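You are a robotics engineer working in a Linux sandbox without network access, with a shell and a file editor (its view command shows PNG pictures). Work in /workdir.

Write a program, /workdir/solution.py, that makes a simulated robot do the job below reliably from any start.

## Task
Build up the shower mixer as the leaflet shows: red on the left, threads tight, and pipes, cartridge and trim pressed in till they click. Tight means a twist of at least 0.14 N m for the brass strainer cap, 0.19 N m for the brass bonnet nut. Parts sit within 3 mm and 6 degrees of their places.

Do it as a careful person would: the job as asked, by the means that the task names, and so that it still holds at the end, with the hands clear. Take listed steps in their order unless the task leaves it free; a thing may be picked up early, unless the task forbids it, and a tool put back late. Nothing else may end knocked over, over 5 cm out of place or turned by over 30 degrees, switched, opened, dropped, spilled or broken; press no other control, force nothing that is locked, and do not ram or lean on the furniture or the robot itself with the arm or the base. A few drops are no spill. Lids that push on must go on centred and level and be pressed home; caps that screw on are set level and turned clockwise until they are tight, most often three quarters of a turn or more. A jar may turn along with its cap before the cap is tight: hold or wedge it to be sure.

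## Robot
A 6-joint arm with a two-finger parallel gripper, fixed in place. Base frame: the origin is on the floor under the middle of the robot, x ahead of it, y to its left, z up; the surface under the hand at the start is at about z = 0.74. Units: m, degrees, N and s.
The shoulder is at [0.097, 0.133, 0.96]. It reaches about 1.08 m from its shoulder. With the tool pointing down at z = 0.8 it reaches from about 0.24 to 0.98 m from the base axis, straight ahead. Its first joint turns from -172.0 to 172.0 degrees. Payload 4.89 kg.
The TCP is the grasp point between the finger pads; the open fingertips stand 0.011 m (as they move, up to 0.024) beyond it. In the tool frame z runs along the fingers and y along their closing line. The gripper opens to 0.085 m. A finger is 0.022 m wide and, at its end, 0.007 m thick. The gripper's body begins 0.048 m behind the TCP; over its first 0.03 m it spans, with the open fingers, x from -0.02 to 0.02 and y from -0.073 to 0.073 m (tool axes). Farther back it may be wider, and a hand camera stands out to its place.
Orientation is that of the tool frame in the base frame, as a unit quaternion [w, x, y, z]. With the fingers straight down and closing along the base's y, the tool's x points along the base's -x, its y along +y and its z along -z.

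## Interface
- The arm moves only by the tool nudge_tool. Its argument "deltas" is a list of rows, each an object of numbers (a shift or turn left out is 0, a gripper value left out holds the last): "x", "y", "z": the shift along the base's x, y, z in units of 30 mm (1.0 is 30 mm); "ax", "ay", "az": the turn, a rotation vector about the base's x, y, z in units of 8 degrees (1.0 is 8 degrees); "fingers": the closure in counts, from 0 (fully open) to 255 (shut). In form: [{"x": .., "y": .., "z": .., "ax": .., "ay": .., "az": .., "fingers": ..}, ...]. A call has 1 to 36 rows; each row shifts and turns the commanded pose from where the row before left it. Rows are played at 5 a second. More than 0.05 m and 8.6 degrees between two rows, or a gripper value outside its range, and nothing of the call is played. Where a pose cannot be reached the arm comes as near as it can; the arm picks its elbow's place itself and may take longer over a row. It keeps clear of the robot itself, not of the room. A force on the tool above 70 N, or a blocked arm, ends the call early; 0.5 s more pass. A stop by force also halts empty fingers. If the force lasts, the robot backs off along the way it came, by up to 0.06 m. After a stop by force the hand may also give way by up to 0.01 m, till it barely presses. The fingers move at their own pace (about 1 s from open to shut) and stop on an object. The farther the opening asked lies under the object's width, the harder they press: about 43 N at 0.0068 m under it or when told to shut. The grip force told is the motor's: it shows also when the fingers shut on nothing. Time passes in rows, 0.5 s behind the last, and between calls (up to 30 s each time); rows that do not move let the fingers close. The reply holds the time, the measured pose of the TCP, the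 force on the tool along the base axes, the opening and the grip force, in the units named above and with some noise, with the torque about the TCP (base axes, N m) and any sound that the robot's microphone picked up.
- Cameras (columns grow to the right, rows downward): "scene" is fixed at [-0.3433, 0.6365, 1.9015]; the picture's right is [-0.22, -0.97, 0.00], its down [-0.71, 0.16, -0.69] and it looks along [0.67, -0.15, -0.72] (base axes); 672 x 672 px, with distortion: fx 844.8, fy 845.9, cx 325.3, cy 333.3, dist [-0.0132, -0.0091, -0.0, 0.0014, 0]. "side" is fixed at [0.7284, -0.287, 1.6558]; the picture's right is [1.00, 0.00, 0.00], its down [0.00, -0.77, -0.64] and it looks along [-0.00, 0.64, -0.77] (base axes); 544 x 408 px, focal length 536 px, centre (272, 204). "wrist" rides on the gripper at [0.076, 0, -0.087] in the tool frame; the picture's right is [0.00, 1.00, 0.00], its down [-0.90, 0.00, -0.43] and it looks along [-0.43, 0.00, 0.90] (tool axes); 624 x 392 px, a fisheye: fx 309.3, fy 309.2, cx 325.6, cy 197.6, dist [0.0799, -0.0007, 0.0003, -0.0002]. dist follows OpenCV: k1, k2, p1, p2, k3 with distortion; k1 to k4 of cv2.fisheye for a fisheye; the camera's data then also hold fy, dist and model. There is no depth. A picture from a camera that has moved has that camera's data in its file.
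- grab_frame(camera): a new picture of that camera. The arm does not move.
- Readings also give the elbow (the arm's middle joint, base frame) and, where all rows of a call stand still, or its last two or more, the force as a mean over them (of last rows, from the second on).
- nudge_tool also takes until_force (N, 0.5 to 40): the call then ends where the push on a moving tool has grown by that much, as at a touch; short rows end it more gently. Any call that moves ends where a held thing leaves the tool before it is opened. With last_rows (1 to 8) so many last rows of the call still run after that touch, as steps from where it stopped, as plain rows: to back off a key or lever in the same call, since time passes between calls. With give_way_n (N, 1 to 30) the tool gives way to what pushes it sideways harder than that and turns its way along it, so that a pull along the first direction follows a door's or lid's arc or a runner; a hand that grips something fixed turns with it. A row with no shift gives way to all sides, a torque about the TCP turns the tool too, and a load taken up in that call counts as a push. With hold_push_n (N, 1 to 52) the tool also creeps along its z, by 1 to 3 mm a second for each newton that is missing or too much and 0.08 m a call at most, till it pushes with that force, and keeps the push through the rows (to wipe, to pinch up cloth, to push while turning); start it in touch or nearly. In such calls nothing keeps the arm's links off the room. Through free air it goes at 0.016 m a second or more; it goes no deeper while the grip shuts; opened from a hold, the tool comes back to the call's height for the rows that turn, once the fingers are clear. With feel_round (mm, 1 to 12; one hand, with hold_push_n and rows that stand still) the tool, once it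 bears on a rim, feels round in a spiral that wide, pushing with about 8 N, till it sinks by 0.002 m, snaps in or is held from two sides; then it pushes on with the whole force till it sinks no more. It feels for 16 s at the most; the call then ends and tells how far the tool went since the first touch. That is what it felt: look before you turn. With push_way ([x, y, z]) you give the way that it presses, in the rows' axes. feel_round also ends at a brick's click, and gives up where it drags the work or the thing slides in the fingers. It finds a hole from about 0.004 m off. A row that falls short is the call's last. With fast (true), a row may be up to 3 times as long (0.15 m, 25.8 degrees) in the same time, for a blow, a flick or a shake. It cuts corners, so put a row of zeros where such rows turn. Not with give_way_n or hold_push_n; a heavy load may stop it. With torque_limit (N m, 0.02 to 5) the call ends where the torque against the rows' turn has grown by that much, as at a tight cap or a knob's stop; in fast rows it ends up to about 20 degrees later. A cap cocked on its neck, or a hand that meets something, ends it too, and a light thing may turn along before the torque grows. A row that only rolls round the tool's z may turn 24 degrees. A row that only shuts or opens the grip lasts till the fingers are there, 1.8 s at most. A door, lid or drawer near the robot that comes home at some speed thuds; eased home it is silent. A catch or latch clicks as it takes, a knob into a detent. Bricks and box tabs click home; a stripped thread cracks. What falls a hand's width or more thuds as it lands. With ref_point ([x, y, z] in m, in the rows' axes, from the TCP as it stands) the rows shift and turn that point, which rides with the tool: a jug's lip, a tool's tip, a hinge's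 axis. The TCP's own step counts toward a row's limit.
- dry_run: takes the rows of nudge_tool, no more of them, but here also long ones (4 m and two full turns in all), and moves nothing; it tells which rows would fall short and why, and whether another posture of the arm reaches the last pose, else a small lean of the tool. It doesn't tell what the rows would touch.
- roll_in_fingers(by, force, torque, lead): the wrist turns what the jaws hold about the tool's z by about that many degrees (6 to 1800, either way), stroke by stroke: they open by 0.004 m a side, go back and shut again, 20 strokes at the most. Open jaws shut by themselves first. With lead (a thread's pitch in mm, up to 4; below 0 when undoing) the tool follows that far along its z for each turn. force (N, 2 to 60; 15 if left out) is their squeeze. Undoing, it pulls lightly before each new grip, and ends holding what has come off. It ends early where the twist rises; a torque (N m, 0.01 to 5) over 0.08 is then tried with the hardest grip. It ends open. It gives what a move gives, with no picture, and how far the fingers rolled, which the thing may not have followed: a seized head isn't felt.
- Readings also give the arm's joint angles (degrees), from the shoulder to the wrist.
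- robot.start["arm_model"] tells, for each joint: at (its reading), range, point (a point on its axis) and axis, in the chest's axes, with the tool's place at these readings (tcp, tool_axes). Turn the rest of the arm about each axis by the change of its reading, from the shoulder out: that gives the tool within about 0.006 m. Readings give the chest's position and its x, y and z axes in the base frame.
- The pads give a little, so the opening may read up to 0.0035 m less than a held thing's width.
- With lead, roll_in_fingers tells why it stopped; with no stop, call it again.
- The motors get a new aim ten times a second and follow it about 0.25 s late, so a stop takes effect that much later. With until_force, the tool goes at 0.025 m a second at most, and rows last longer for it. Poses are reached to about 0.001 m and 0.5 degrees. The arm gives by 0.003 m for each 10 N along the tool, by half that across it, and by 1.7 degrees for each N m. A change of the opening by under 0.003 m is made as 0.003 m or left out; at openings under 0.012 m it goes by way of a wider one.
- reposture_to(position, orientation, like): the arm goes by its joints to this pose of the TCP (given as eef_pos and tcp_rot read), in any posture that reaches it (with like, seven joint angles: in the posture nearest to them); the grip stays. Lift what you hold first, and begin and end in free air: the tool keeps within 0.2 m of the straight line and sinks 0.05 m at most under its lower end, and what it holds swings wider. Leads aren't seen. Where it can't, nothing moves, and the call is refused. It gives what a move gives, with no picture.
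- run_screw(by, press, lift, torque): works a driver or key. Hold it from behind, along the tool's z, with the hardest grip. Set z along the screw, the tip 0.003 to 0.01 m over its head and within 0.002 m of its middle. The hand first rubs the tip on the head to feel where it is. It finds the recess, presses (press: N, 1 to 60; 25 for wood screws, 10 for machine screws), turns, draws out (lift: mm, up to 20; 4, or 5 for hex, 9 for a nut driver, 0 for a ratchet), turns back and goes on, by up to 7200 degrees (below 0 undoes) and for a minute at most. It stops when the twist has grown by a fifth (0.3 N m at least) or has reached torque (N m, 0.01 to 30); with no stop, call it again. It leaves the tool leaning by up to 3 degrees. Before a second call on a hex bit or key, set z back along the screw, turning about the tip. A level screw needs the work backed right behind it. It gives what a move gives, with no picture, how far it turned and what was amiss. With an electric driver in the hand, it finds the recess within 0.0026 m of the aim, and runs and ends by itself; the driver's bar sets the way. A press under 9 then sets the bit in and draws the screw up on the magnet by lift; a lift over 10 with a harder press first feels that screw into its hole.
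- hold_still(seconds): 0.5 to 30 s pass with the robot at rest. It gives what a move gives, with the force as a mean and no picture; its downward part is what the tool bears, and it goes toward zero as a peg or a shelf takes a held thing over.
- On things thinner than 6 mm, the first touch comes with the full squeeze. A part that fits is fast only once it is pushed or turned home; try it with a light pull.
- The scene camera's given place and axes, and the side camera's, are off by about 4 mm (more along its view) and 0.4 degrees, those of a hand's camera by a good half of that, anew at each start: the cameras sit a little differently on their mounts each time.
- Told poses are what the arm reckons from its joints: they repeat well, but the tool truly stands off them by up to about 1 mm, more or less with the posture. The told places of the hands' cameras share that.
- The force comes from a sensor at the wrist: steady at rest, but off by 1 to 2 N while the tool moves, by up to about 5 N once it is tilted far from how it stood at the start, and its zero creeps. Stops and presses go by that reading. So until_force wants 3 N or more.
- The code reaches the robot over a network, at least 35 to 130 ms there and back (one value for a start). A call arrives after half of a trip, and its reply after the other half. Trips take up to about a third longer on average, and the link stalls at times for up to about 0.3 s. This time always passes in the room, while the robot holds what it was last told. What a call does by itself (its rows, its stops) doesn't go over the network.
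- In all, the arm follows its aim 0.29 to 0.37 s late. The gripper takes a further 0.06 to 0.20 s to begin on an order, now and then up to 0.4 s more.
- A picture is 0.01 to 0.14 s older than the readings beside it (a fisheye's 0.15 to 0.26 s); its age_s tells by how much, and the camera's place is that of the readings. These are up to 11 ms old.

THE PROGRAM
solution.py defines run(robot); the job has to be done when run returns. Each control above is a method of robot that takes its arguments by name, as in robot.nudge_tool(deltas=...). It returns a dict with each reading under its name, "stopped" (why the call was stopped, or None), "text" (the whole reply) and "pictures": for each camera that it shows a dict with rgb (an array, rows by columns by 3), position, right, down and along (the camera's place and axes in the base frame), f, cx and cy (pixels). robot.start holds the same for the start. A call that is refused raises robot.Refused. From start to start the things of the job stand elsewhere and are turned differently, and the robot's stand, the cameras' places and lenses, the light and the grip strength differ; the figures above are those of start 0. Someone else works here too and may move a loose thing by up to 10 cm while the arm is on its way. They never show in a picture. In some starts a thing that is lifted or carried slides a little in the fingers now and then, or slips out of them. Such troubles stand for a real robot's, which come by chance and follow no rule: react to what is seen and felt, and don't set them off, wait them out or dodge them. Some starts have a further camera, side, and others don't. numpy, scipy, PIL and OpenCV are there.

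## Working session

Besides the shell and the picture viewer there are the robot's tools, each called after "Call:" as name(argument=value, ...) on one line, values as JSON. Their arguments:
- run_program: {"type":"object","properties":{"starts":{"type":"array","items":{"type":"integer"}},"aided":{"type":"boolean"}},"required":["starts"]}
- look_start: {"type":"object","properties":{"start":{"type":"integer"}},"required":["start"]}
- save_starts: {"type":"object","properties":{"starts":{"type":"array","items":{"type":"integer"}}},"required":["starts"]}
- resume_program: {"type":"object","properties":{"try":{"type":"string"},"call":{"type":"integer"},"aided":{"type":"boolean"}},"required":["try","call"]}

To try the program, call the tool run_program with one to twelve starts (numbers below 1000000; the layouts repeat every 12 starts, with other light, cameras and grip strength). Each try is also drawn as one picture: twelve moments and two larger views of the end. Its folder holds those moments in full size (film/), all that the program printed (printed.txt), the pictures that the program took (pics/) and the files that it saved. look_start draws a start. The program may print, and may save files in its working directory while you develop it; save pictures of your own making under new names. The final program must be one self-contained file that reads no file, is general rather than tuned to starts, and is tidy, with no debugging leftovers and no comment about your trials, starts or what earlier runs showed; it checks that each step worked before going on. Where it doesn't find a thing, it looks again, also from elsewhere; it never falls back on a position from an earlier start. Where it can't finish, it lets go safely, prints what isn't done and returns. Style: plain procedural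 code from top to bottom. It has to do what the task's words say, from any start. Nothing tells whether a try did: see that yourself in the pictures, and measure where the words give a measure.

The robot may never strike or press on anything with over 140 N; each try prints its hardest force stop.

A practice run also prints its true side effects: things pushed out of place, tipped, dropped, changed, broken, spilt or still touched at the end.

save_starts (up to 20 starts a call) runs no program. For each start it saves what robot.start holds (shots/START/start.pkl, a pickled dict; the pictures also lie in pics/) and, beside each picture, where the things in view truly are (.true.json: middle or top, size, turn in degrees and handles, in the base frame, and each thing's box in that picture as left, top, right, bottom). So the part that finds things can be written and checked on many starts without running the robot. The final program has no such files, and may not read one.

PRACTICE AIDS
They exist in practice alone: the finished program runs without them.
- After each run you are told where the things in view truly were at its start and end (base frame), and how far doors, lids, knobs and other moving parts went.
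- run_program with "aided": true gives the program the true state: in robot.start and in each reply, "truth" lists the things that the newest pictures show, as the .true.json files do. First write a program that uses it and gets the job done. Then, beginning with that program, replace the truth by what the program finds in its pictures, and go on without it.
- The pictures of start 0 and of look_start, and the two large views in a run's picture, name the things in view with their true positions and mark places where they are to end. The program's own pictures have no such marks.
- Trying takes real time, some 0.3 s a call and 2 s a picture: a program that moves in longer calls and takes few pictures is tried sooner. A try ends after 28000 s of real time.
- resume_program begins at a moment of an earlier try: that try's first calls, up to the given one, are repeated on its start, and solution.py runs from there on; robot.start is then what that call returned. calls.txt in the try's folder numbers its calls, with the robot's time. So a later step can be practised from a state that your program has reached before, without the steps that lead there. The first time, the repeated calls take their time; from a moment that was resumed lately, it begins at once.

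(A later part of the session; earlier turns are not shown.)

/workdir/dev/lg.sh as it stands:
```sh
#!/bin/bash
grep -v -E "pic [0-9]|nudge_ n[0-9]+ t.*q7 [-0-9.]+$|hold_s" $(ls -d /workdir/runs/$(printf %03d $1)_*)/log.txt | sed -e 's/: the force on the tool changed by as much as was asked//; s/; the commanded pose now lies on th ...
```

Call:
resume_program(try="007_start1", call=119, aided=true)

```text
start 1: the program ran to its end; ended at 465 s after 124 calls; force stops 1, the hardest at 70 N; side effects: none; picture: runs/008_start1/film.png
truly, at the start (base frame, m): inlet strainer middle [0.511, 0.608, 0.76], turned 45.0 degrees; inlet strainer middle [0.476, 0.376, 0.76], turned 93.0 degrees; red limit ring middle [0.808, 0.48, 0.746], turned 100.0 degrees; chrome sleeve middle [0.828, 0.171, 0.77], turned 147.0 degrees; red supply pipe middle [0.379, 0.691, 0.748], turned -115.0 degrees; brass strainer cap middle [0.636, 0.514, 0.753], turned 119.0 degrees; blue supply pipe middle [0.794, 0.35, 0.748], turned -171.0 degrees; brass strainer cap middle [0.404, 0.462, 0.753], turned 153.0 degrees; valve cartridge middle [0.312, 0.632, 0.753], turned -100.0 degrees; brass bonnet nut middle [0.614, 0.265, 0.749], turned 139.0 degrees; chrome trim plate middle [0.402, 0.778, 0.763], turned 53.0 degrees; shower lever middle [0.872, 0.398, 0.755], turned -116.0 degrees; white lever button middle [0.683, 0.485, 0.748], turned -59.0 degrees
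truly, at the end (base frame, m): inlet strainer middle [0.49, 0.513, 0.812], turned 45.0 degrees; inlet strainer middle [0.584, 0.42, 0.812], turned 91.0 degrees; red limit ring middle [0.808, 0.48, 0.746], turned 100.0 degrees; chrome sleeve middle [0.828, 0.171, 0.77], turned 147.0 degrees; red supply pipe middle [0.38, 0.694, 0.748], turned 65.0 degrees; brass strainer cap middle [0.584, 0.42, 0.825], turned 142.0 degrees; blue supply pipe middle [0.643, 0.361, 0.794], turned 108.0 degrees; brass strainer cap middle [0.491, 0.513, 0.825], turned -134.0 degrees; valve cartridge middle [0.328, 0.396, 0.793], turned -63.0 degrees; brass bonnet nut middle [0.614, 0.265, 0.749], turned 139.0 degrees; chrome trim plate middle [0.405, 0.788, 0.762], turned 54.0 degrees; shower lever middle [0.872, 0.398, 0.755], turned -116.0 degrees; white lever button middle [0.683, 0.485, 0.748], turned -59.0 degrees
```

```bash
cd /workdir; dev/lg.sh 8; grep -E "nudge_ n[12] t" runs/008*/log.txt | head -24 | sed -e 's/.*Mz/Mz/; s/op.*q7/q7/' | tr '\n' ';'
```

```text
[8]  n15 hold_push_n=5 torque_limit=0.1 t 288.9 [-66.2, 0.1, 110.1] F [-0.2, -1.3, 4.8] Mz 0.0 op 32.4 60.8 q7 165.2
[8] TRUTH brass strainer cap [65.9, -0.3, 85.0] yaw -173 tilt 0 [0.812, 0.838]
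[8] TRUTH brass strainer cap [-65.6, -0.3, 87.0] yaw 62 tilt 0 [0.814, 0.84]
[12]  n15 hold_push_n=5 torque_limit=0.1 t 300.5 [-66.3, 0.1, 106.5] F [-0.3, -2.0, 4.3] Mz 0.03 op 34.8 60.4 q7 165.3
[12] TRUTH brass strainer cap [65.9, -0.3, 85.0] yaw -173 tilt 0 [0.812, 0.838]
[12] TRUTH brass strainer cap [-65.6, -0.3, 86.0] yaw 91 tilt 0 [0.813, 0.839]
[35] TRUTH brass strainer cap [65.9, -0.3, 85.0] yaw -173 tilt 0 [0.812, 0.838]
[35] TRUTH brass strainer cap [-65.6, -0.3, 85.0] yaw -89 tilt 0 [0.812, 0.838]
[38] TRUTH brass strainer cap [65.9, -0.3, 85.0] yaw -173 tilt 0 [0.812, 0.838]
[38] TRUTH brass strainer cap [-65.6, -0.3, 85.0] yaw -89 tilt 0 [0.812, 0.838]
[40] fit red pipe [0.3, 0.9, 0.0] [ 0.   0.  -0.1] 0.59
[49]  n2 t 348.9 [-284.2, 44.7, 29.9] F [-3.0, 11.7, 59.8] Mz -0.02 op 15.6 60.6 q7 -98.8 stops so far: 1, the hardest at 70 N stopped in row 1: the force on the tool passed its limit at 70 N (the readings are from after the stop); the commanded pose is now the measured one
[50] grip [-31.8, 2.5, 22.4]
[51]  n14 t 352.4 [-191.0, 0.7, 77.3] F [0.1, -0.2, -0.2] Mz -0.02 op 15.3 0.1 q7 -85.8 stops so far: 1, the hardest at 70 N
[52]  n3 t 353.7 [-191.8, -0.5, 78.4] F [-0.4, -0.1, 0.0] Mz -0.03 op 15.3 0.2 q7 -85.8 stops so far: 1, the hardest at 70 N
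[53]  n3 t 355.0 [-190.6, -0.2, 78.6] F [-0.3, -0.6, -0.2] Mz -0.02 op 15.3 0.0 q7 -85.8 stops so far: 1, the hardest at 70 N
[54]  n3 t 356.2 [-191.6, -0.5, 78.4] F [-0.5, -0.5, -0.6] Mz -0.01 op 15.3 0.0 q7 -85.8 stops so far: 1, the hardest at 70 N
[55]  n3 t 357.5 [-191.3, -0.1, 78.8] F [-0.4, -0.5, -0.3] Mz 0.0 op 15.3 0.0 q7 -85.6 stops so far: 1, the hardest at 70 N
[56]  n3 t 358.8 [-191.0, -0.2, 77.9] F [-0.3, -0.7, 0.1] Mz 0.0 op 15.3 0.2 q7 -85.8 stops so far: 1, the hardest at 70 N
[57] inhand red pipe [0.0, 0.0, 0.0] [ 0. -0. -0.] 0.0
[57] TRUTH red supply pipe [-272.1, 49.1, 8.0] yaw 110 tilt 90 [0.737, 0.758]
[57] TRUTH blue supply pipe [263.9, 98.7, 8.0] yaw -126 tilt 90 [0.74, 0.755]
[58]  n21 until_force=5 t 363.8 [-152.2, 0.3, 77.4] F [-0.6, -0.5, -0.3] Mz -0.01 op 15.3 0.1 q7 -89.1 stops so far: 1, the hardest at 70 N
[59] lowered [-184.1, 0.2, 54.9]
[59] TRUTH red supply pipe [-272.1, 49.1, 8.0] yaw 110 tilt 90 [0.737, 0.758]
[59] TRUTH blue supply pipe [263.9, 98.7, 8.0] yaw -126 tilt 90 [0.74, 0.755]
[60]  n8 hold_push_n=12 push_way=[0.7069775826019215, -0.7072359561690451, 0.0] t 367.2 [-135.0, -0.2, 77.7] F [-6.0, -0.4, -0.0] Mz -0.07 op 15.3 0.1 q7 -90.9 stops so far: 1, the hardest at 70 N
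[60] pushed 12 [-167.0, -0.3, 55.6]
[60] TRUTH red supply pipe [-272.1, 49.1, 8.0] yaw 110 tilt 90 [0.737, 0.758]
[60] TRUTH blue supply pipe [263.9, 98.7, 8.0] yaw -126 tilt 90 [0.74, 0.755]
[61]  n8 hold_push_n=22 push_way=[0.7069775826019215, -0.7072359561690451, 0.0] t 369.5 [-135.0, -0.2, 77.8] F [-20.8, -0.0, -0.1] Mz -0.11 op 15.3 0.1 q7 -91.0 stops so far: 1, the hardest at 70 N
[61] pushed 22 [-167.1, -0.4, 55.8]
[61] TRUTH red supply pipe [-272.1, 49.1, 8.0] yaw 110 tilt 90 [0.737, 0.758]
[61] TRUTH blue supply pipe [263.9, 98.7, 8.0] yaw -126 tilt 90 [0.74, 0.755]
[62]  n8 hold_push_n=32 push_way=[0.7069775826019215, -0.7072359561690451, 0.0] t 371.8 [-134.9, -0.2, 77.8] F [-30.6, 0.4, -0.1] Mz -0.17 op 15.3 0.1 q7 -91.2 stops so far: 1, the hardest at 70 N
[62] pushed 32 [-167.1, -0.3, 56.0]
[62] TRUTH red supply pipe [-272.1, 49.1, 8.0] yaw 110 tilt 90 [0.737, 0.758]
[62] TRUTH blue supply pipe [263.9, 98.7, 8.0] yaw -126 tilt 90 [0.74, 0.755]
[63]  n8 hold_push_n=45 push_way=[0.7069775826019215, -0.7072359561690451, 0.0] t 374.0 [-134.7, -0.3, 77.9] F [-43.2, 1.7, -0.3] Mz -0.2 op 15.3 0.0 q7 -91.5 stops so far: 1, the hardest at 70 N
[63] pushed 45 [-167.1, -0.5, 56.5]
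[63] TRUTH red supply pipe [-272.1, 49.1, 8.0] yaw 110 tilt 90 [0.737, 0.758]
[63] TRUTH blue supply pipe [263.9, 98.7, 8.0] yaw -126 tilt 90 [0.74, 0.755]
[66]  n2 t 376.3 [-135.0, -0.1, 77.7] F [-18.1, -1.4, 0.0] Mz -0.11 op 15.3 0.1 q7 -90.9 stops so far: 1, the hardest at 70 N
[68]  n2 t 378.4 [-135.2, -0.2, 77.7] F [-6.9, -0.3, 0.0] Mz -0.07 op 15.3 0.1 q7 -90.7 stops so far: 1, the hardest at 70 N
[70]  n2 t 380.5 [-135.2, -0.1, 77.6] F [-3.7, -1.8, 0.6] Mz -0.06 op 15.3 0.6 q7 -90.6 stops so far: 1, the hardest at 70 N
[72]  n2 t 382.7 [-135.3, -0.1, 77.6] F [-0.6, -1.0, 0.7] Mz -0.03 op 15.3 0.1 q7 -90.6 stops so far: 1, the hardest at 70 N
[73]  n2 t 384.1 [-135.5, 0.9, 77.4] F [-0.8, -0.5, 0.3] Mz -0.03 op 27.3 0.1 q7 -90.5 stops so far: 1, the hardest at 70 N
[74]  n5 t 385.8 [-135.3, 0.2, 127.6] F [0.2, -0.4, -0.5] Mz -0.03 op 27.3 0.1 q7 -90.6 stops so far: 1, the hardest at 70 N
[75] TRUTH red supply pipe [-272.1, 49.1, 8.0] yaw 110 tilt 90 [0.737, 0.758]
[75] TRUTH blue supply pipe [263.9, 98.7, 8.0] yaw -126 tilt 90 [0.74, 0.755]
[76]  n21 t 390.8 [253.2, 107.1, 76.3] F [0.1, -0.3, -0.0] Mz -0.02 op 30.0 0.1 q7 -82.3 stops so far: 1, the hardest at 70 N
[77] fit blue pipe [-0.8, -0.0, 0.0] [0.  0.  0.9] 0.48
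[78]  n5 t 392.6 [252.9, 107.2, 26.5] F [-0.4, -0.5, 0.7] Mz -0.01 op 30.0 0.0 q7 -82.8 stops so far: 1, the hardest at 70 N
[79]  n3 t 393.8 [253.4, 105.9, 26.6] F [-0.1, -1.1, -0.2] Mz -0.02 op 30.0 0.1 q7 -83.3 stops so far: 1, the hardest at 70 N
[80]  n3 t 395.1 [252.7, 106.4, 26.6] F [-0.2, -0.9, 1.2] Mz -0.01 op 30.0 0.1 q7 -83.3 stops so far: 1, the hardest at 70 N
[81]  n3 t 396.4 [253.2, 105.6, 26.6] F [1.1, -0.4, 0.8] Mz -0.01 op 30.0 0.0 q7 -82.8 stops so far: 1, the hardest at 70 N
[82]  n3 t 397.6 [253.3, 105.7, 25.4] F [0.1, -0.4, 0.8] Mz -0.01 op 30.0 0.0 q7 -82.8 stops so far: 1, the hardest at 70 N
[83]  n3 t 398.9 [252.9, 106.7, 26.8] F [0.2, -0.1, 1.0] Mz -0.01 op 30.0 0.0 q7 -83.2 stops so far: 1, the hardest at 70 N
[84]  n3 t 400.1 [253.4, 105.9, 26.0] F [-0.1, 0.6, 0.4] Mz 0.01 op 30.0 0.1 q7 -82.8 stops so far: 1, the hardest at 70 N
[85]  n2 t 402.0 [253.4, 105.9, 26.1] F [-0.2, 0.2, 0.6] Mz 0.0 op 15.3 60.8 q7 -82.8 stops so far: 1, the hardest at 70 N
[86] grip [-32.4, 0.0, 18.6]
[87]  n32 t 409.2 [189.6, 0.5, 74.6] F [-0.2, 0.1, -0.1] Mz 0.01 op 15.3 60.2 q7 62.4 stops so far: 1, the hardest at 70 N
[88]  n3 t 410.5 [190.8, -0.0, 74.5] F [-0.3, -0.0, 0.6] Mz 0.01 op 15.3 60.4 q7 62.3 stops so far: 1, the hardest at 70 N
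[89] inhand blue pipe [0.4, 0.4, 0.2] [0.3 4.  0. ] 0.84
[89] TRUTH red supply pipe [-272.1, 49.1, 8.0] yaw 110 tilt 90 [0.737, 0.758]
[89] TRUTH blue supply pipe [177.6, -0.3, 56.0] yaw -142 tilt 90 [0.788, 0.804]
[90]  n22 until_force=5 t 414.9 [161.8, -0.3, 74.3] F [0.9, -0.1, 0.3] Mz -0.01 op 15.3 60.5 q7 64.5 stops so far: 1, the hardest at 70 N stopped in row 19
[91] lowered [194.2, -0.2, 55.7]
[91] TRUTH red supply pipe [-272.1, 49.1, 8.0] yaw 110 tilt 90 [0.737, 0.758]
[91] TRUTH blue supply pipe [149.4, -0.3, 56.0] yaw -124 tilt 90 [0.788, 0.804]
[92]  n8 hold_push_n=12 push_way=[-0.7069775826019215, 0.7072359561690451, -0.0] t 418.2 [161.4, -0.1, 74.9] F [11.6, -1.0, -0.5] Mz 0.02 op 15.3 60.4 q7 64.9 stops so far: 1, the hardest at 70 N
[92] pushed 12 [194.0, -0.1, 56.6]
[92] TRUTH red supply pipe [-272.1, 49.1, 8.0] yaw 110 tilt 90 [0.737, 0.758]
[92] TRUTH blue supply pipe [149.4, -0.3, 56.0] yaw -26 tilt 91 [0.788, 0.805]
[93]  n8 hold_push_n=22 push_way=[-0.7069775826019215, 0.7072359561690451, -0.0] t 420.5 [161.4, -0.1, 75.2] F [20.9, -1.4, 0.0] Mz 0.1 op 15.3 60.6 q7 65.0 stops so far: 1, the hardest at 70 N
[93] pushed 22 [194.1, -0.1, 57.1]
[93] TRUTH red supply pipe [-272.1, 49.1, 8.0] yaw 110 tilt 90 [0.737, 0.758]
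[93] TRUTH blue supply pipe [149.4, -0.3, 57.0] yaw -16 tilt 91 [0.788, 0.805]
[94]  n8 hold_push_n=32 push_way=[-0.7069775826019215, 0.7072359561690451, -0.0] t 422.8 [161.2, -0.2, 75.4] F [30.8, -0.7, -0.5] Mz 0.09 op 15.3 60.6 q7 65.2 stops so far: 1, the hardest at 70 N
[94] pushed 32 [194.0, -0.3, 57.6]
[94] TRUTH red supply pipe [-272.1, 49.1, 8.0] yaw 110 tilt 90 [0.737, 0.758]
[94] TRUTH blue supply pipe [149.4, -0.3, 57.0] yaw -8 tilt 91 [0.788, 0.806]
[95]  n8 hold_push_n=45 push_way=[-0.7069775826019215, 0.7072359561690451, -0.0] t 425.0 [158.5, -0.4, 74.8] F [40.7, -0.7, -2.8] Mz 0.08 op 15.3 60.7 q7 65.8 stops so far: 1, the hardest at 70 N
[95] pushed 45 [191.5, -0.5, 57.3]
[95] TRUTH red supply pipe [-272.1, 49.1, 8.0] yaw 110 tilt 90 [0.737, 0.758]
[95] TRUTH blue supply pipe [149.4, -0.3, 56.0] yaw 27 tilt 91 [0.788, 0.805]
[98]  n2 t 427.3 [158.5, -0.1, 74.3] F [19.6, 0.5, -1.5] Mz 0.04 op 15.3 61.2 q7 65.4 stops so far: 1, the hardest at 70 N
[100]  n2 t 429.4 [158.8, -0.2, 73.7] F [6.4, 0.0, -1.5] Mz -0.01 op 15.3 61.1 q7 65.1 stops so far: 1, the hardest at 70 N
[102]  n2 t 431.5 [158.9, 0.1, 74.0] F [3.3, -1.2, -1.8] Mz 0.01 op 15.3 60.4 q7 64.9 stops so far: 1, the hardest at 70 N
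[104]  n2 t 433.7 [159.0, -0.0, 73.8] F [0.1, -0.9, -2.5] Mz -0.02 op 15.3 60.6 q7 64.9 stops so far: 1, the hardest at 70 N
[105]  n2 t 435.1 [159.0, -0.1, 74.7] F [0.1, -0.4, -0.3] Mz -0.01 op 26.7 0.1 q7 64.8 stops so far: 1, the hardest at 70 N
[106]  n5 t 436.8 [158.8, -0.2, 124.6] F [-0.1, -0.8, -0.3] Mz -0.02 op 26.7 0.0 q7 64.9 stops so far: 1, the hardest at 70 N
[107] TRUTH red supply pipe [-272.1, 49.1, 8.0] yaw 110 tilt 90 [0.737, 0.758]
[107] TRUTH blue supply pipe [149.4, -0.3, 54.0] yaw 153 tilt 87 [0.785, 0.804]
[108]  n22 t 442.0 [-254.5, -26.1, 78.5] F [-0.7, -0.5, 0.1] Mz -0.02 op 30.9 0.0 q7 46.3 stops so far: 1, the hardest at 70 N
[109] fit cartridge [-0.7, -0.4, -0.8] [-0.2 -0.4  0.2] 0.67
[110]  n5 t 443.8 [-255.7, -26.5, 28.1] F [-0.8, -0.9, 0.8] Mz -0.01 op 30.9 0.1 q7 46.4 stops so far: 1, the hardest at 70 N
[111]  n3 t 445.0 [-254.7, -25.5, 27.5] F [-0.6, -0.8, 0.2] Mz 0.01 op 30.9 0.0 q7 45.8 stops so far: 1, the hardest at 70 N
[112]  n3 t 446.3 [-255.8, -26.1, 27.7] F [-0.4, -0.4, 0.1] Mz 0.04 op 30.9 0.1 q7 46.3 stops so far: 1, the hardest at 70 N
[113]  n3 t 447.6 [-254.9, -25.8, 28.1] F [-0.8, -0.7, 0.0] Mz 0.01 op 30.9 0.0 q7 46.2 stops so far: 1, the hardest at 70 N
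[114]  n2 t 449.2 [-254.8, -25.7, 28.1] F [-0.7, -0.8, 0.2] Mz -0.02 op 16.8 60.7 q7 45.9 stops so far: 1, the hardest at 70 N
[115] grip [51.6, 0.3, 64.5]
[116]  n6 t 451.2 [-254.9, -25.8, 128.4] F [-0.9, 0.2, -0.7] Mz 0.08 op 16.5 60.6 q7 46.0 stops so far: 1, the hardest at 70 N
[117] inhand cartridge [-0.3, 0.2, 0.9] [-0.5 -2.9 -0.4] 0.61
[117] TRUTH valve cartridge [-276.3, -42.8, 113.0] yaw -56 tilt 90 [0.837, 0.87]
[117] axis [ 0.0051 -0.0116  0.9999]
[118]  n32 t 458.5 [-87.1, -207.8, 85.5] F [0.2, 1.0, 0.2] Mz 0.17 op 16.5 60.2 q7 -94.6 stops so far: 1, the hardest at 70 N
[119] inhand cartridge [-0.2, 0.2, 0.8] [-0.1 -2.3  0.1] 0.59
[119] TRUTH valve cartridge [-98.8, -199.0, 58.0] yaw -19 tilt 1 [0.744, 0.851]
[120]  n7 until_force=5 t 460.2 [-87.1, -207.8, 81.2] F [0.2, 1.1, 2.2] Mz 0.18 op 16.5 60.2 q7 -94.6 stops so far: 1, the hardest at 70 N stopped in row 5
[121] lowered [-100.1, -199.7, 0.1]
[122]  n2 t 462.8 [-87.0, -207.7, 81.2] F [0.2, 1.0, 1.6] Mz 0.17 op 32.4 0.1 q7 -94.6 stops so far: 1, the hardest at 70 N
[123]  n7 t 464.8 [-87.1, -207.4, 161.0] F [0.1, 0.0, 0.6] Mz 0.03 op 32.4 0.1 q7 -94.5 stops so far: 1, the hardest at 70 N
[124] TRUTH valve cartridge [-98.1, -198.3, 53.0] yaw -18 tilt 0 [0.74, 0.846]
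[124] done, real s 376
Mz -0.05 q7 -164.7;Mz -0.02 q7 165.2;Mz -0.01 q7 -165.1;Mz 0.0 q7 165.3;Mz -0.03 q7 -165.3;Mz 0.02 q7 -157.2;Mz 0.0 q7 -149.3;Mz 0.01 q7 -141.2;Mz 0.0 q7 -133.5;Mz 0.01 q7 -125.5;Mz 0.01 q7 -117.3;Mz -0.01 q7 -109.3;Mz 0.01 q7 -101.3;Mz 0.0 q7 -93.2;Mz 0.0 q7 -85.2;Mz 0.02 q7 -77.0;Mz 0.01 q7 -69.2;Mz 0.02 q7 -61.2;Mz 0.0 q7 -53.2;Mz 0.02 q7 -45.0;Mz -0.01 q7 -37.1;Mz 0.02 q7 -22.3;Mz 0.07 q7 -7.3;Mz 0.21 q7 7.7;
```

```bash
cd /workdir; ls; ls dev; wc -l dev/*.py
```

```text
dev
pics
runs
shots
solution.py
start0
a_geo.py
b_parts.py
c_vis.py
cal5.pkl
d_arm.py
devtail.py
dims.py
e1.py
e2.py
e3.py
e4.py
geo.py
lg.sh
lib.py
mot0.py
state.py
t1.py
t2.py
t3.py
t4.py
t5.py
t6.py
util.py
vis0.py
x1.py
x2.py
xh.py
xs.py
  114 dev/a_geo.py
   33 dev/b_parts.py
  124 dev/c_vis.py
  153 dev/d_arm.py
   40 dev/devtail.py
   23 dev/dims.py
   22 dev/e1.py
   24 dev/e2.py
   27 dev/e3.py
   29 dev/e4.py
   81 dev/geo.py
   22 dev/lib.py
   74 dev/mot0.py
    6 dev/state.py
   26 dev/t1.py
   15 dev/t2.py
   17 dev/t3.py
   78 dev/t4.py
   30 dev/t5.py
   32 dev/t6.py
   32 dev/util.py
   40 dev/vis0.py
  119 dev/x1.py
   40 dev/x2.py
   95 dev/xh.py
    4 dev/xs.py
 1300 total
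```

```bash
cd /workdir/dev; cat a_geo.py b_parts.py c_vis.py
```

```text
import math

import cv2
import numpy as np
from scipy import ndimage, optimize
from scipy.spatial.transform import Rotation

TABLE = 0.74
UP = np.array([0.0, 0.0, 1.0])


def unit(v):
    v = np.asarray(v, float)
    return v / np.linalg.norm(v, axis=-1, keepdims=True)


def wrap(angle, period=360.0):
    return (angle + period / 2) % period - period / 2


def heading(angle):
    a = math.radians(angle)
    return np.array([math.cos(a), math.sin(a), 0.0])


def bearing(v):
    return math.degrees(math.atan2(v[1], v[0]))


def turn(axis, angle):
    return Rotation.from_rotvec(unit(axis) * math.radians(angle)).as_matrix()


def rotvec(rot):
    return np.degrees(Rotation.from_matrix(rot).as_rotvec())


def at_height(p, z):
    return np.array([p[0], p[1], z])


def pose(place=(0, 0, 0), axes=None):
    """The 4 x 4 matrix of a place and of axes (as columns)."""
    m = np.eye(4)
    m[:3, 3] = place
    if axes is not None:
        m[:3, :3] = axes
    return m


def upright(place, yaw):
    return pose(place, turn(UP, yaw))


def apply(m, points):
    return np.asarray(points, float) @ m[:3, :3].T + m[:3, 3]


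def shifted(m, shift):
    return pose(m[:3, 3] + shift, m[:3, :3])


def changed(m, change):
    """A pose shifted by change[:3] and turned about its own origin by the rotation vector change[3:]."""
    return pose(m[:3, 3] + change[:3], Rotation.from_rotvec(change[3:], degrees=True).as_matrix() @ m[:3, :3])


def frame(x, z):
    """Axes with the given z, and with x as near to the given one as can be."""
    z = unit(z)
    x = unit(x - z * (x @ z))
    return np.column_stack([x, np.cross(z, x), z])


def camera_axes(pic):
    u, _, vt = np.linalg.svd(np.array([pic["right"], pic["down"], pic["along"]], float))
    return u @ vt


def project(pic, points):
    """Pixels of points given in the base frame."""
    p = (np.asarray(points, float) - pic["position"]) @ camera_axes(pic).T
    k = pic.get("dist")
    if pic.get("model") == "fisheye":
        r = np.maximum(np.hypot(p[..., 0], p[..., 1]), 1e-9)
        t = np.arctan2(r, p[..., 2])
        t2 = t * t
        s = t * (1 + t2 * (k[0] + t2 * (k[1] + t2 * (k[2] + t2 * k[3])))) / r
        s = np.where(t < 1.5, s, 10 / r)
        x, y = p[..., 0] * s, p[..., 1] * s
    else:
        z = np.maximum(p[..., 2], 1e-3)
        x, y = np.clip(p[..., 0] / z, -1.2, 1.2), np.clip(p[..., 1] / z, -1.2, 1.2)
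        if k is not None:
            r2 = x * x + y * y
            s = 1 + r2 * (k[0] + r2 * (k[1] + r2 * k[4]))
            x, y = (x * s + 2 * k[2] * x * y + k[3] * (r2 + 2 * x * x),
                    y * s + k[2] * (r2 + 2 * y * y) + 2 * k[3] * x * y)
    return np.stack([pic["cx"] + pic["f"] * x, pic["cy"] + pic.get("fy", pic["f"]) * y], -1)


def rays(pic, pixels):
    """Directions in the base frame along which pixels look."""
    px = np.asarray(pixels, float)
    lens = np.array([[pic["f"], 0, pic["cx"]], [0, pic.get("fy", pic["f"]), pic["cy"]], [0, 0, 1.0]])
    k = np.asarray(pic.get("dist", np.zeros(5)), float)
    undo = cv2.fisheye.undistortPoints if pic.get("model") == "fisheye" else cv2.undistortPoints
    xy = undo(px.reshape(-1, 1, 2).copy(), lens, k).reshape(px.shape)
    return unit(np.concatenate([xy, np.ones(px.shape[:-1] + (1,))], -1)) @ camera_axes(pic)


def on_level(pic, pixels, z):
    d = rays(pic, pixels)
    return pic["position"] + d * ((z - pic["position"][2]) / d[..., 2:])


def disc(radius, z, x=0, y=0, n=48):
    a = np.arange(n) * 2 * math.pi / n
    return np.column_stack([x + radius * np.cos(a), y + radius * np.sin(a), np.full(n, z)]) * MM


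def drum(*profile, x=0, y=0, n=48):
    return np.vstack([disc(radius, z, x, y, n) for radius, z in profile])


def box(xs, ys, zs):
    return np.array([(x, y, z) for x in xs for y in ys for z in zs]) * MM


MM = 0.001
OUTLINES = {
    "body": [("dark", disc(13.6, 105))]
    + [("dark", disc(7.6, 82.1, x)) for x in (-66, 66)]
    + [("dark", drum((4, 46), (4, 107.1), x=x, y=y, n=24)) for x in (-34, 34) for y in (-44, 44)]
    + [("red", box((-79, -57), (-57, -35), [38.4])), ("blue", box((57, 79), (-57, -35), [38.4]))],
    "strainer": [("white", drum((7.5, 30), (7.5, 40))), ("grey", drum((7.3, 0), (7.5, 40)))],
    "cap": [("brass", drum((17.4, 0), (17.4, 23.5), (15, 26), n=6) @ turn(UP, 30))],
    "red pipe": [("red", drum((7.5, 0), (7.5, 90)))],
    "blue pipe": [("blue", drum((7.5, 0), (7.5, 90)))],
    "cartridge": [("white", drum((12, 0), (13.4, 1.5), (13.4, 50))), ("grey", drum((8.5, 50), (8.5, 87))), ("brass", drum((4.7, 87), (4.7, 106))), ("blue", box((13, 17.5), (-2.4, 2.4), (45, 50)))],
    "nut": [("brass", drum((21.7, 0), (21.7, 16.5), (20.2, 18)))],
    "ring": [("red", drum((15, 0), (15, 12)))],
    "sleeve": [("grey", disc(25, 60))],
    "plate": [("grey", disc(85, 2)), ("red", disc(11, 5, -57)), ("blue", disc(11, 5, 57))],
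    "lever": [("grey", drum((21, 25), (17.5, 30))), ("grey", box((21, 85), (-5.5, 5.5), (19, 23)))],
    "button": [("grey", drum((13, 7), (13, 14.5), (11.5, 16)))],
}


LENS_AXES = frame(np.array([0.0, 1.0, 0.0]), [-0.4305, 0, 0.9026])
NOMINAL_MOUNT = pose([0.076, 0, -0.087], LENS_AXES)


def ramp(v, zero, one):
    return np.clip((v - zero) / (one - zero), 0, 1)


def add_tints(pic):
    """Rates each pixel's colour against that of the table's wood, which takes out the light and the colour cast."""
    pic["smooth"] = cv2.GaussianBlur(pic["rgb"].astype(np.float32), (0, 0), 0.6)
    logs = np.log(pic["smooth"] + 10)
    a, b, light = logs[..., 0] - logs[..., 1], logs[..., 2] - logs[..., 1], logs.mean(-1)
    wood = (a > 0.1) & (a < 0.5) & (b < -0.2) & (b > -0.6) & (light > 4.2)
    a, b, light = (v - np.median(v[wood]) for v in (a, b, light))
    blue = ramp(b, 0.55, 0.8)
    grey = ramp(b, 0.1, 0.22) * ramp(a, 0.03, -0.06) * (1 - blue)
    pic["tints"] = {
        "brass": ramp(b, -0.2, -0.4),
        "red": ramp(a, 0.25, 0.5) * ramp(b, -0.15, 0.05),
        "blue": blue,
        "grey": grey,
        "white": grey * ramp(light, -0.15, 0.1),
        "dark": ramp(light, -0.5, -1.3),
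        "wood": ramp(abs(a), 0.22, 0.12) * ramp(abs(b), 0.2, 0.1) * ramp(light, -1.0, -0.6),
    }
    return pic


def mounted(pic, mount):
    """The picture with its camera placed by the tool's pose and the camera's mount."""
    m = pic["tool"] @ mount
    return dict(pic, position=m[:3, 3], right=m[:3, 0], down=m[:3, 1], along=m[:3, 2])


def sample(image, pixels):
    px = np.asarray(pixels, np.float32)
    return cv2.remap(image, px[..., 0], px[..., 1], cv2.INTER_LINEAR)


def outline(pic, solid):
    """Points along the outline of a convex solid as the camera sees it, with their outward normals in the picture."""
    sight = solid - pic["position"]
    local = sight @ frame(pic["right"], sight.mean(0))
    corners = solid[cv2.convexHull((local[:, :2] / local[:, 2:]).astype(np.float32), returnPoints=False)[:, 0]]
    corners = np.vstack([corners, corners[:1]])
    way = np.r_[0, np.cumsum(np.linalg.norm(np.diff(project(pic, corners), axis=0), axis=1))]
    at = np.linspace(0, way[-1], int(np.clip(way[-1] / 3, 8, 200)) + 1)[:-1] + 0.7
    points, ahead = (np.column_stack([np.interp(s, way, c, period=way[-1]) for c in corners.T]) for s in (at, at + 0.3))
    px = project(pic, points)
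    normals = unit(project(pic, ahead) - px + 1e-9)[:, ::-1] * (1, -1)
    return points, normals * np.sign(np.sum(normals * (px - px.mean(0))))


def find_edges(pic, px, normals, tint, reach):
    """Seeks along each normal for the sharpest edge that has the tint on its inner side."""
    steps = np.arange(-reach - 2.5, reach + 2.6, 0.5)
    line = px[:, None] + normals[:, None] * steps[:, None]
    sideways = normals[:, None, ::-1] * (1, -1)
    colour = sum(sample(pic["smooth"], line + k * sideways) for k in (-1, 0, 1)) / 3
    inside = sample(pic["tints"][tint], line)
    slope = np.linalg.norm(colour[:, 2:] - colour[:, :-2], axis=-1)[:, 3:-3]
    before, here, after = slope[:, :-2], slope[:, 1:-1], slope[:, 2:]
    fall = (inside[:, :-8] - inside[:, 8:])[:, 1:-1]
    merit = np.sqrt(here) * fall * ((here >= before) & (here >= after) & (here > 3) & (fall > 0.15))
    pick = np.arange(len(px)), merit.argmax(1)
    bend = np.minimum(before[pick] - 2 * here[pick] + after[pick], -1e-6)
    offset = steps[5:-5][pick[1]] + 0.25 * (before[pick] - after[pick]) / bend
    return px + normals * offset[:, None], merit[pick] > 0


def fit_outline(pics, solids, guess, slack, reaches=(5, 3, 2, 1.5), mount=None):
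    slack = np.r_[np.multiply(slack[:3], MM), slack[3:], [0] * 6 if mount is None else [0.003] * 3 + [0.5] * 3]
    free = slack > 0

    def unpack(x):
        change = np.zeros(12)
        change[free] = x * slack[free]
        if mount is None:
            return changed(guess, change[:6]), None, pics
        new_mount = changed(mount, change[6:])
        return changed(guess, change[:6]), new_mount, [mounted(pic, new_mount) for pic in pics]

    def misses(x):
        where, _, views = unpack(x)
        return np.concatenate([np.sum((project(view, apply(where, points)) - edges) * normals, 1)
                               for view, (points, edges, normals) in zip(views, matches)])

    x = np.zeros(free.sum())
    for reach in reaches:
        where, _, views = unpack(x)
        matches, in_sight = [], 0
        for view in views:
            found = []
            for tint, solid in solids:
                points, normals = outline(view, apply(where, solid))
                px = project(view, points)
                edges, ok = find_edges(view, px, normals, tint, reach)
                seen = sample(view["clear"], px[None])[0] > 0.99
                in_sight += seen.sum()
                found.append((apply(np.linalg.inv(where), points)[ok & seen], edges[ok & seen], normals[ok & seen]))
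            matches.append([np.vstack(column) for column in zip(*found)])
        for _ in range(4):
            miss = misses(x)
            slopes = np.column_stack([(misses(x + 0.001 * e) - miss) / 0.001 for e in np.eye(len(x))])
            weight = 1 / (1 + (3 * miss / reach) ** 2)
            x = x - np.linalg.solve(slopes.T * weight @ slopes + np.eye(len(x)), slopes.T * weight @ miss + x)
    where, new_mount, _ = unpack(x)
    return where, np.sum(abs(misses(x)) < 0.8) / max(in_sight, 30), new_mount


def plan_view(pics, tint, z, centre, half, cell):
    """A tint on the level z, seen from above in a square about the centre: the mean over the pictures that show it."""
    ticks = np.arange(-half, half + cell / 2, cell)
    xs, ys = np.meshgrid(centre[0] + ticks, centre[1] + ticks, indexing="ij")
    points = np.dstack([xs, ys, np.full(xs.shape, z)])
    total, weights = 0, 1e-6
    for pic in pics:
        px, sight = project(pic, points), points - pic["position"]
        weight = sample(pic["clear"], px) * (sight[..., 2] ** 2 / np.sum(sight ** 2, -1)) ** 2
        total, weights = total + weight * sample(pic["tints"][tint], px), weights + weight
    return total / weights
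```

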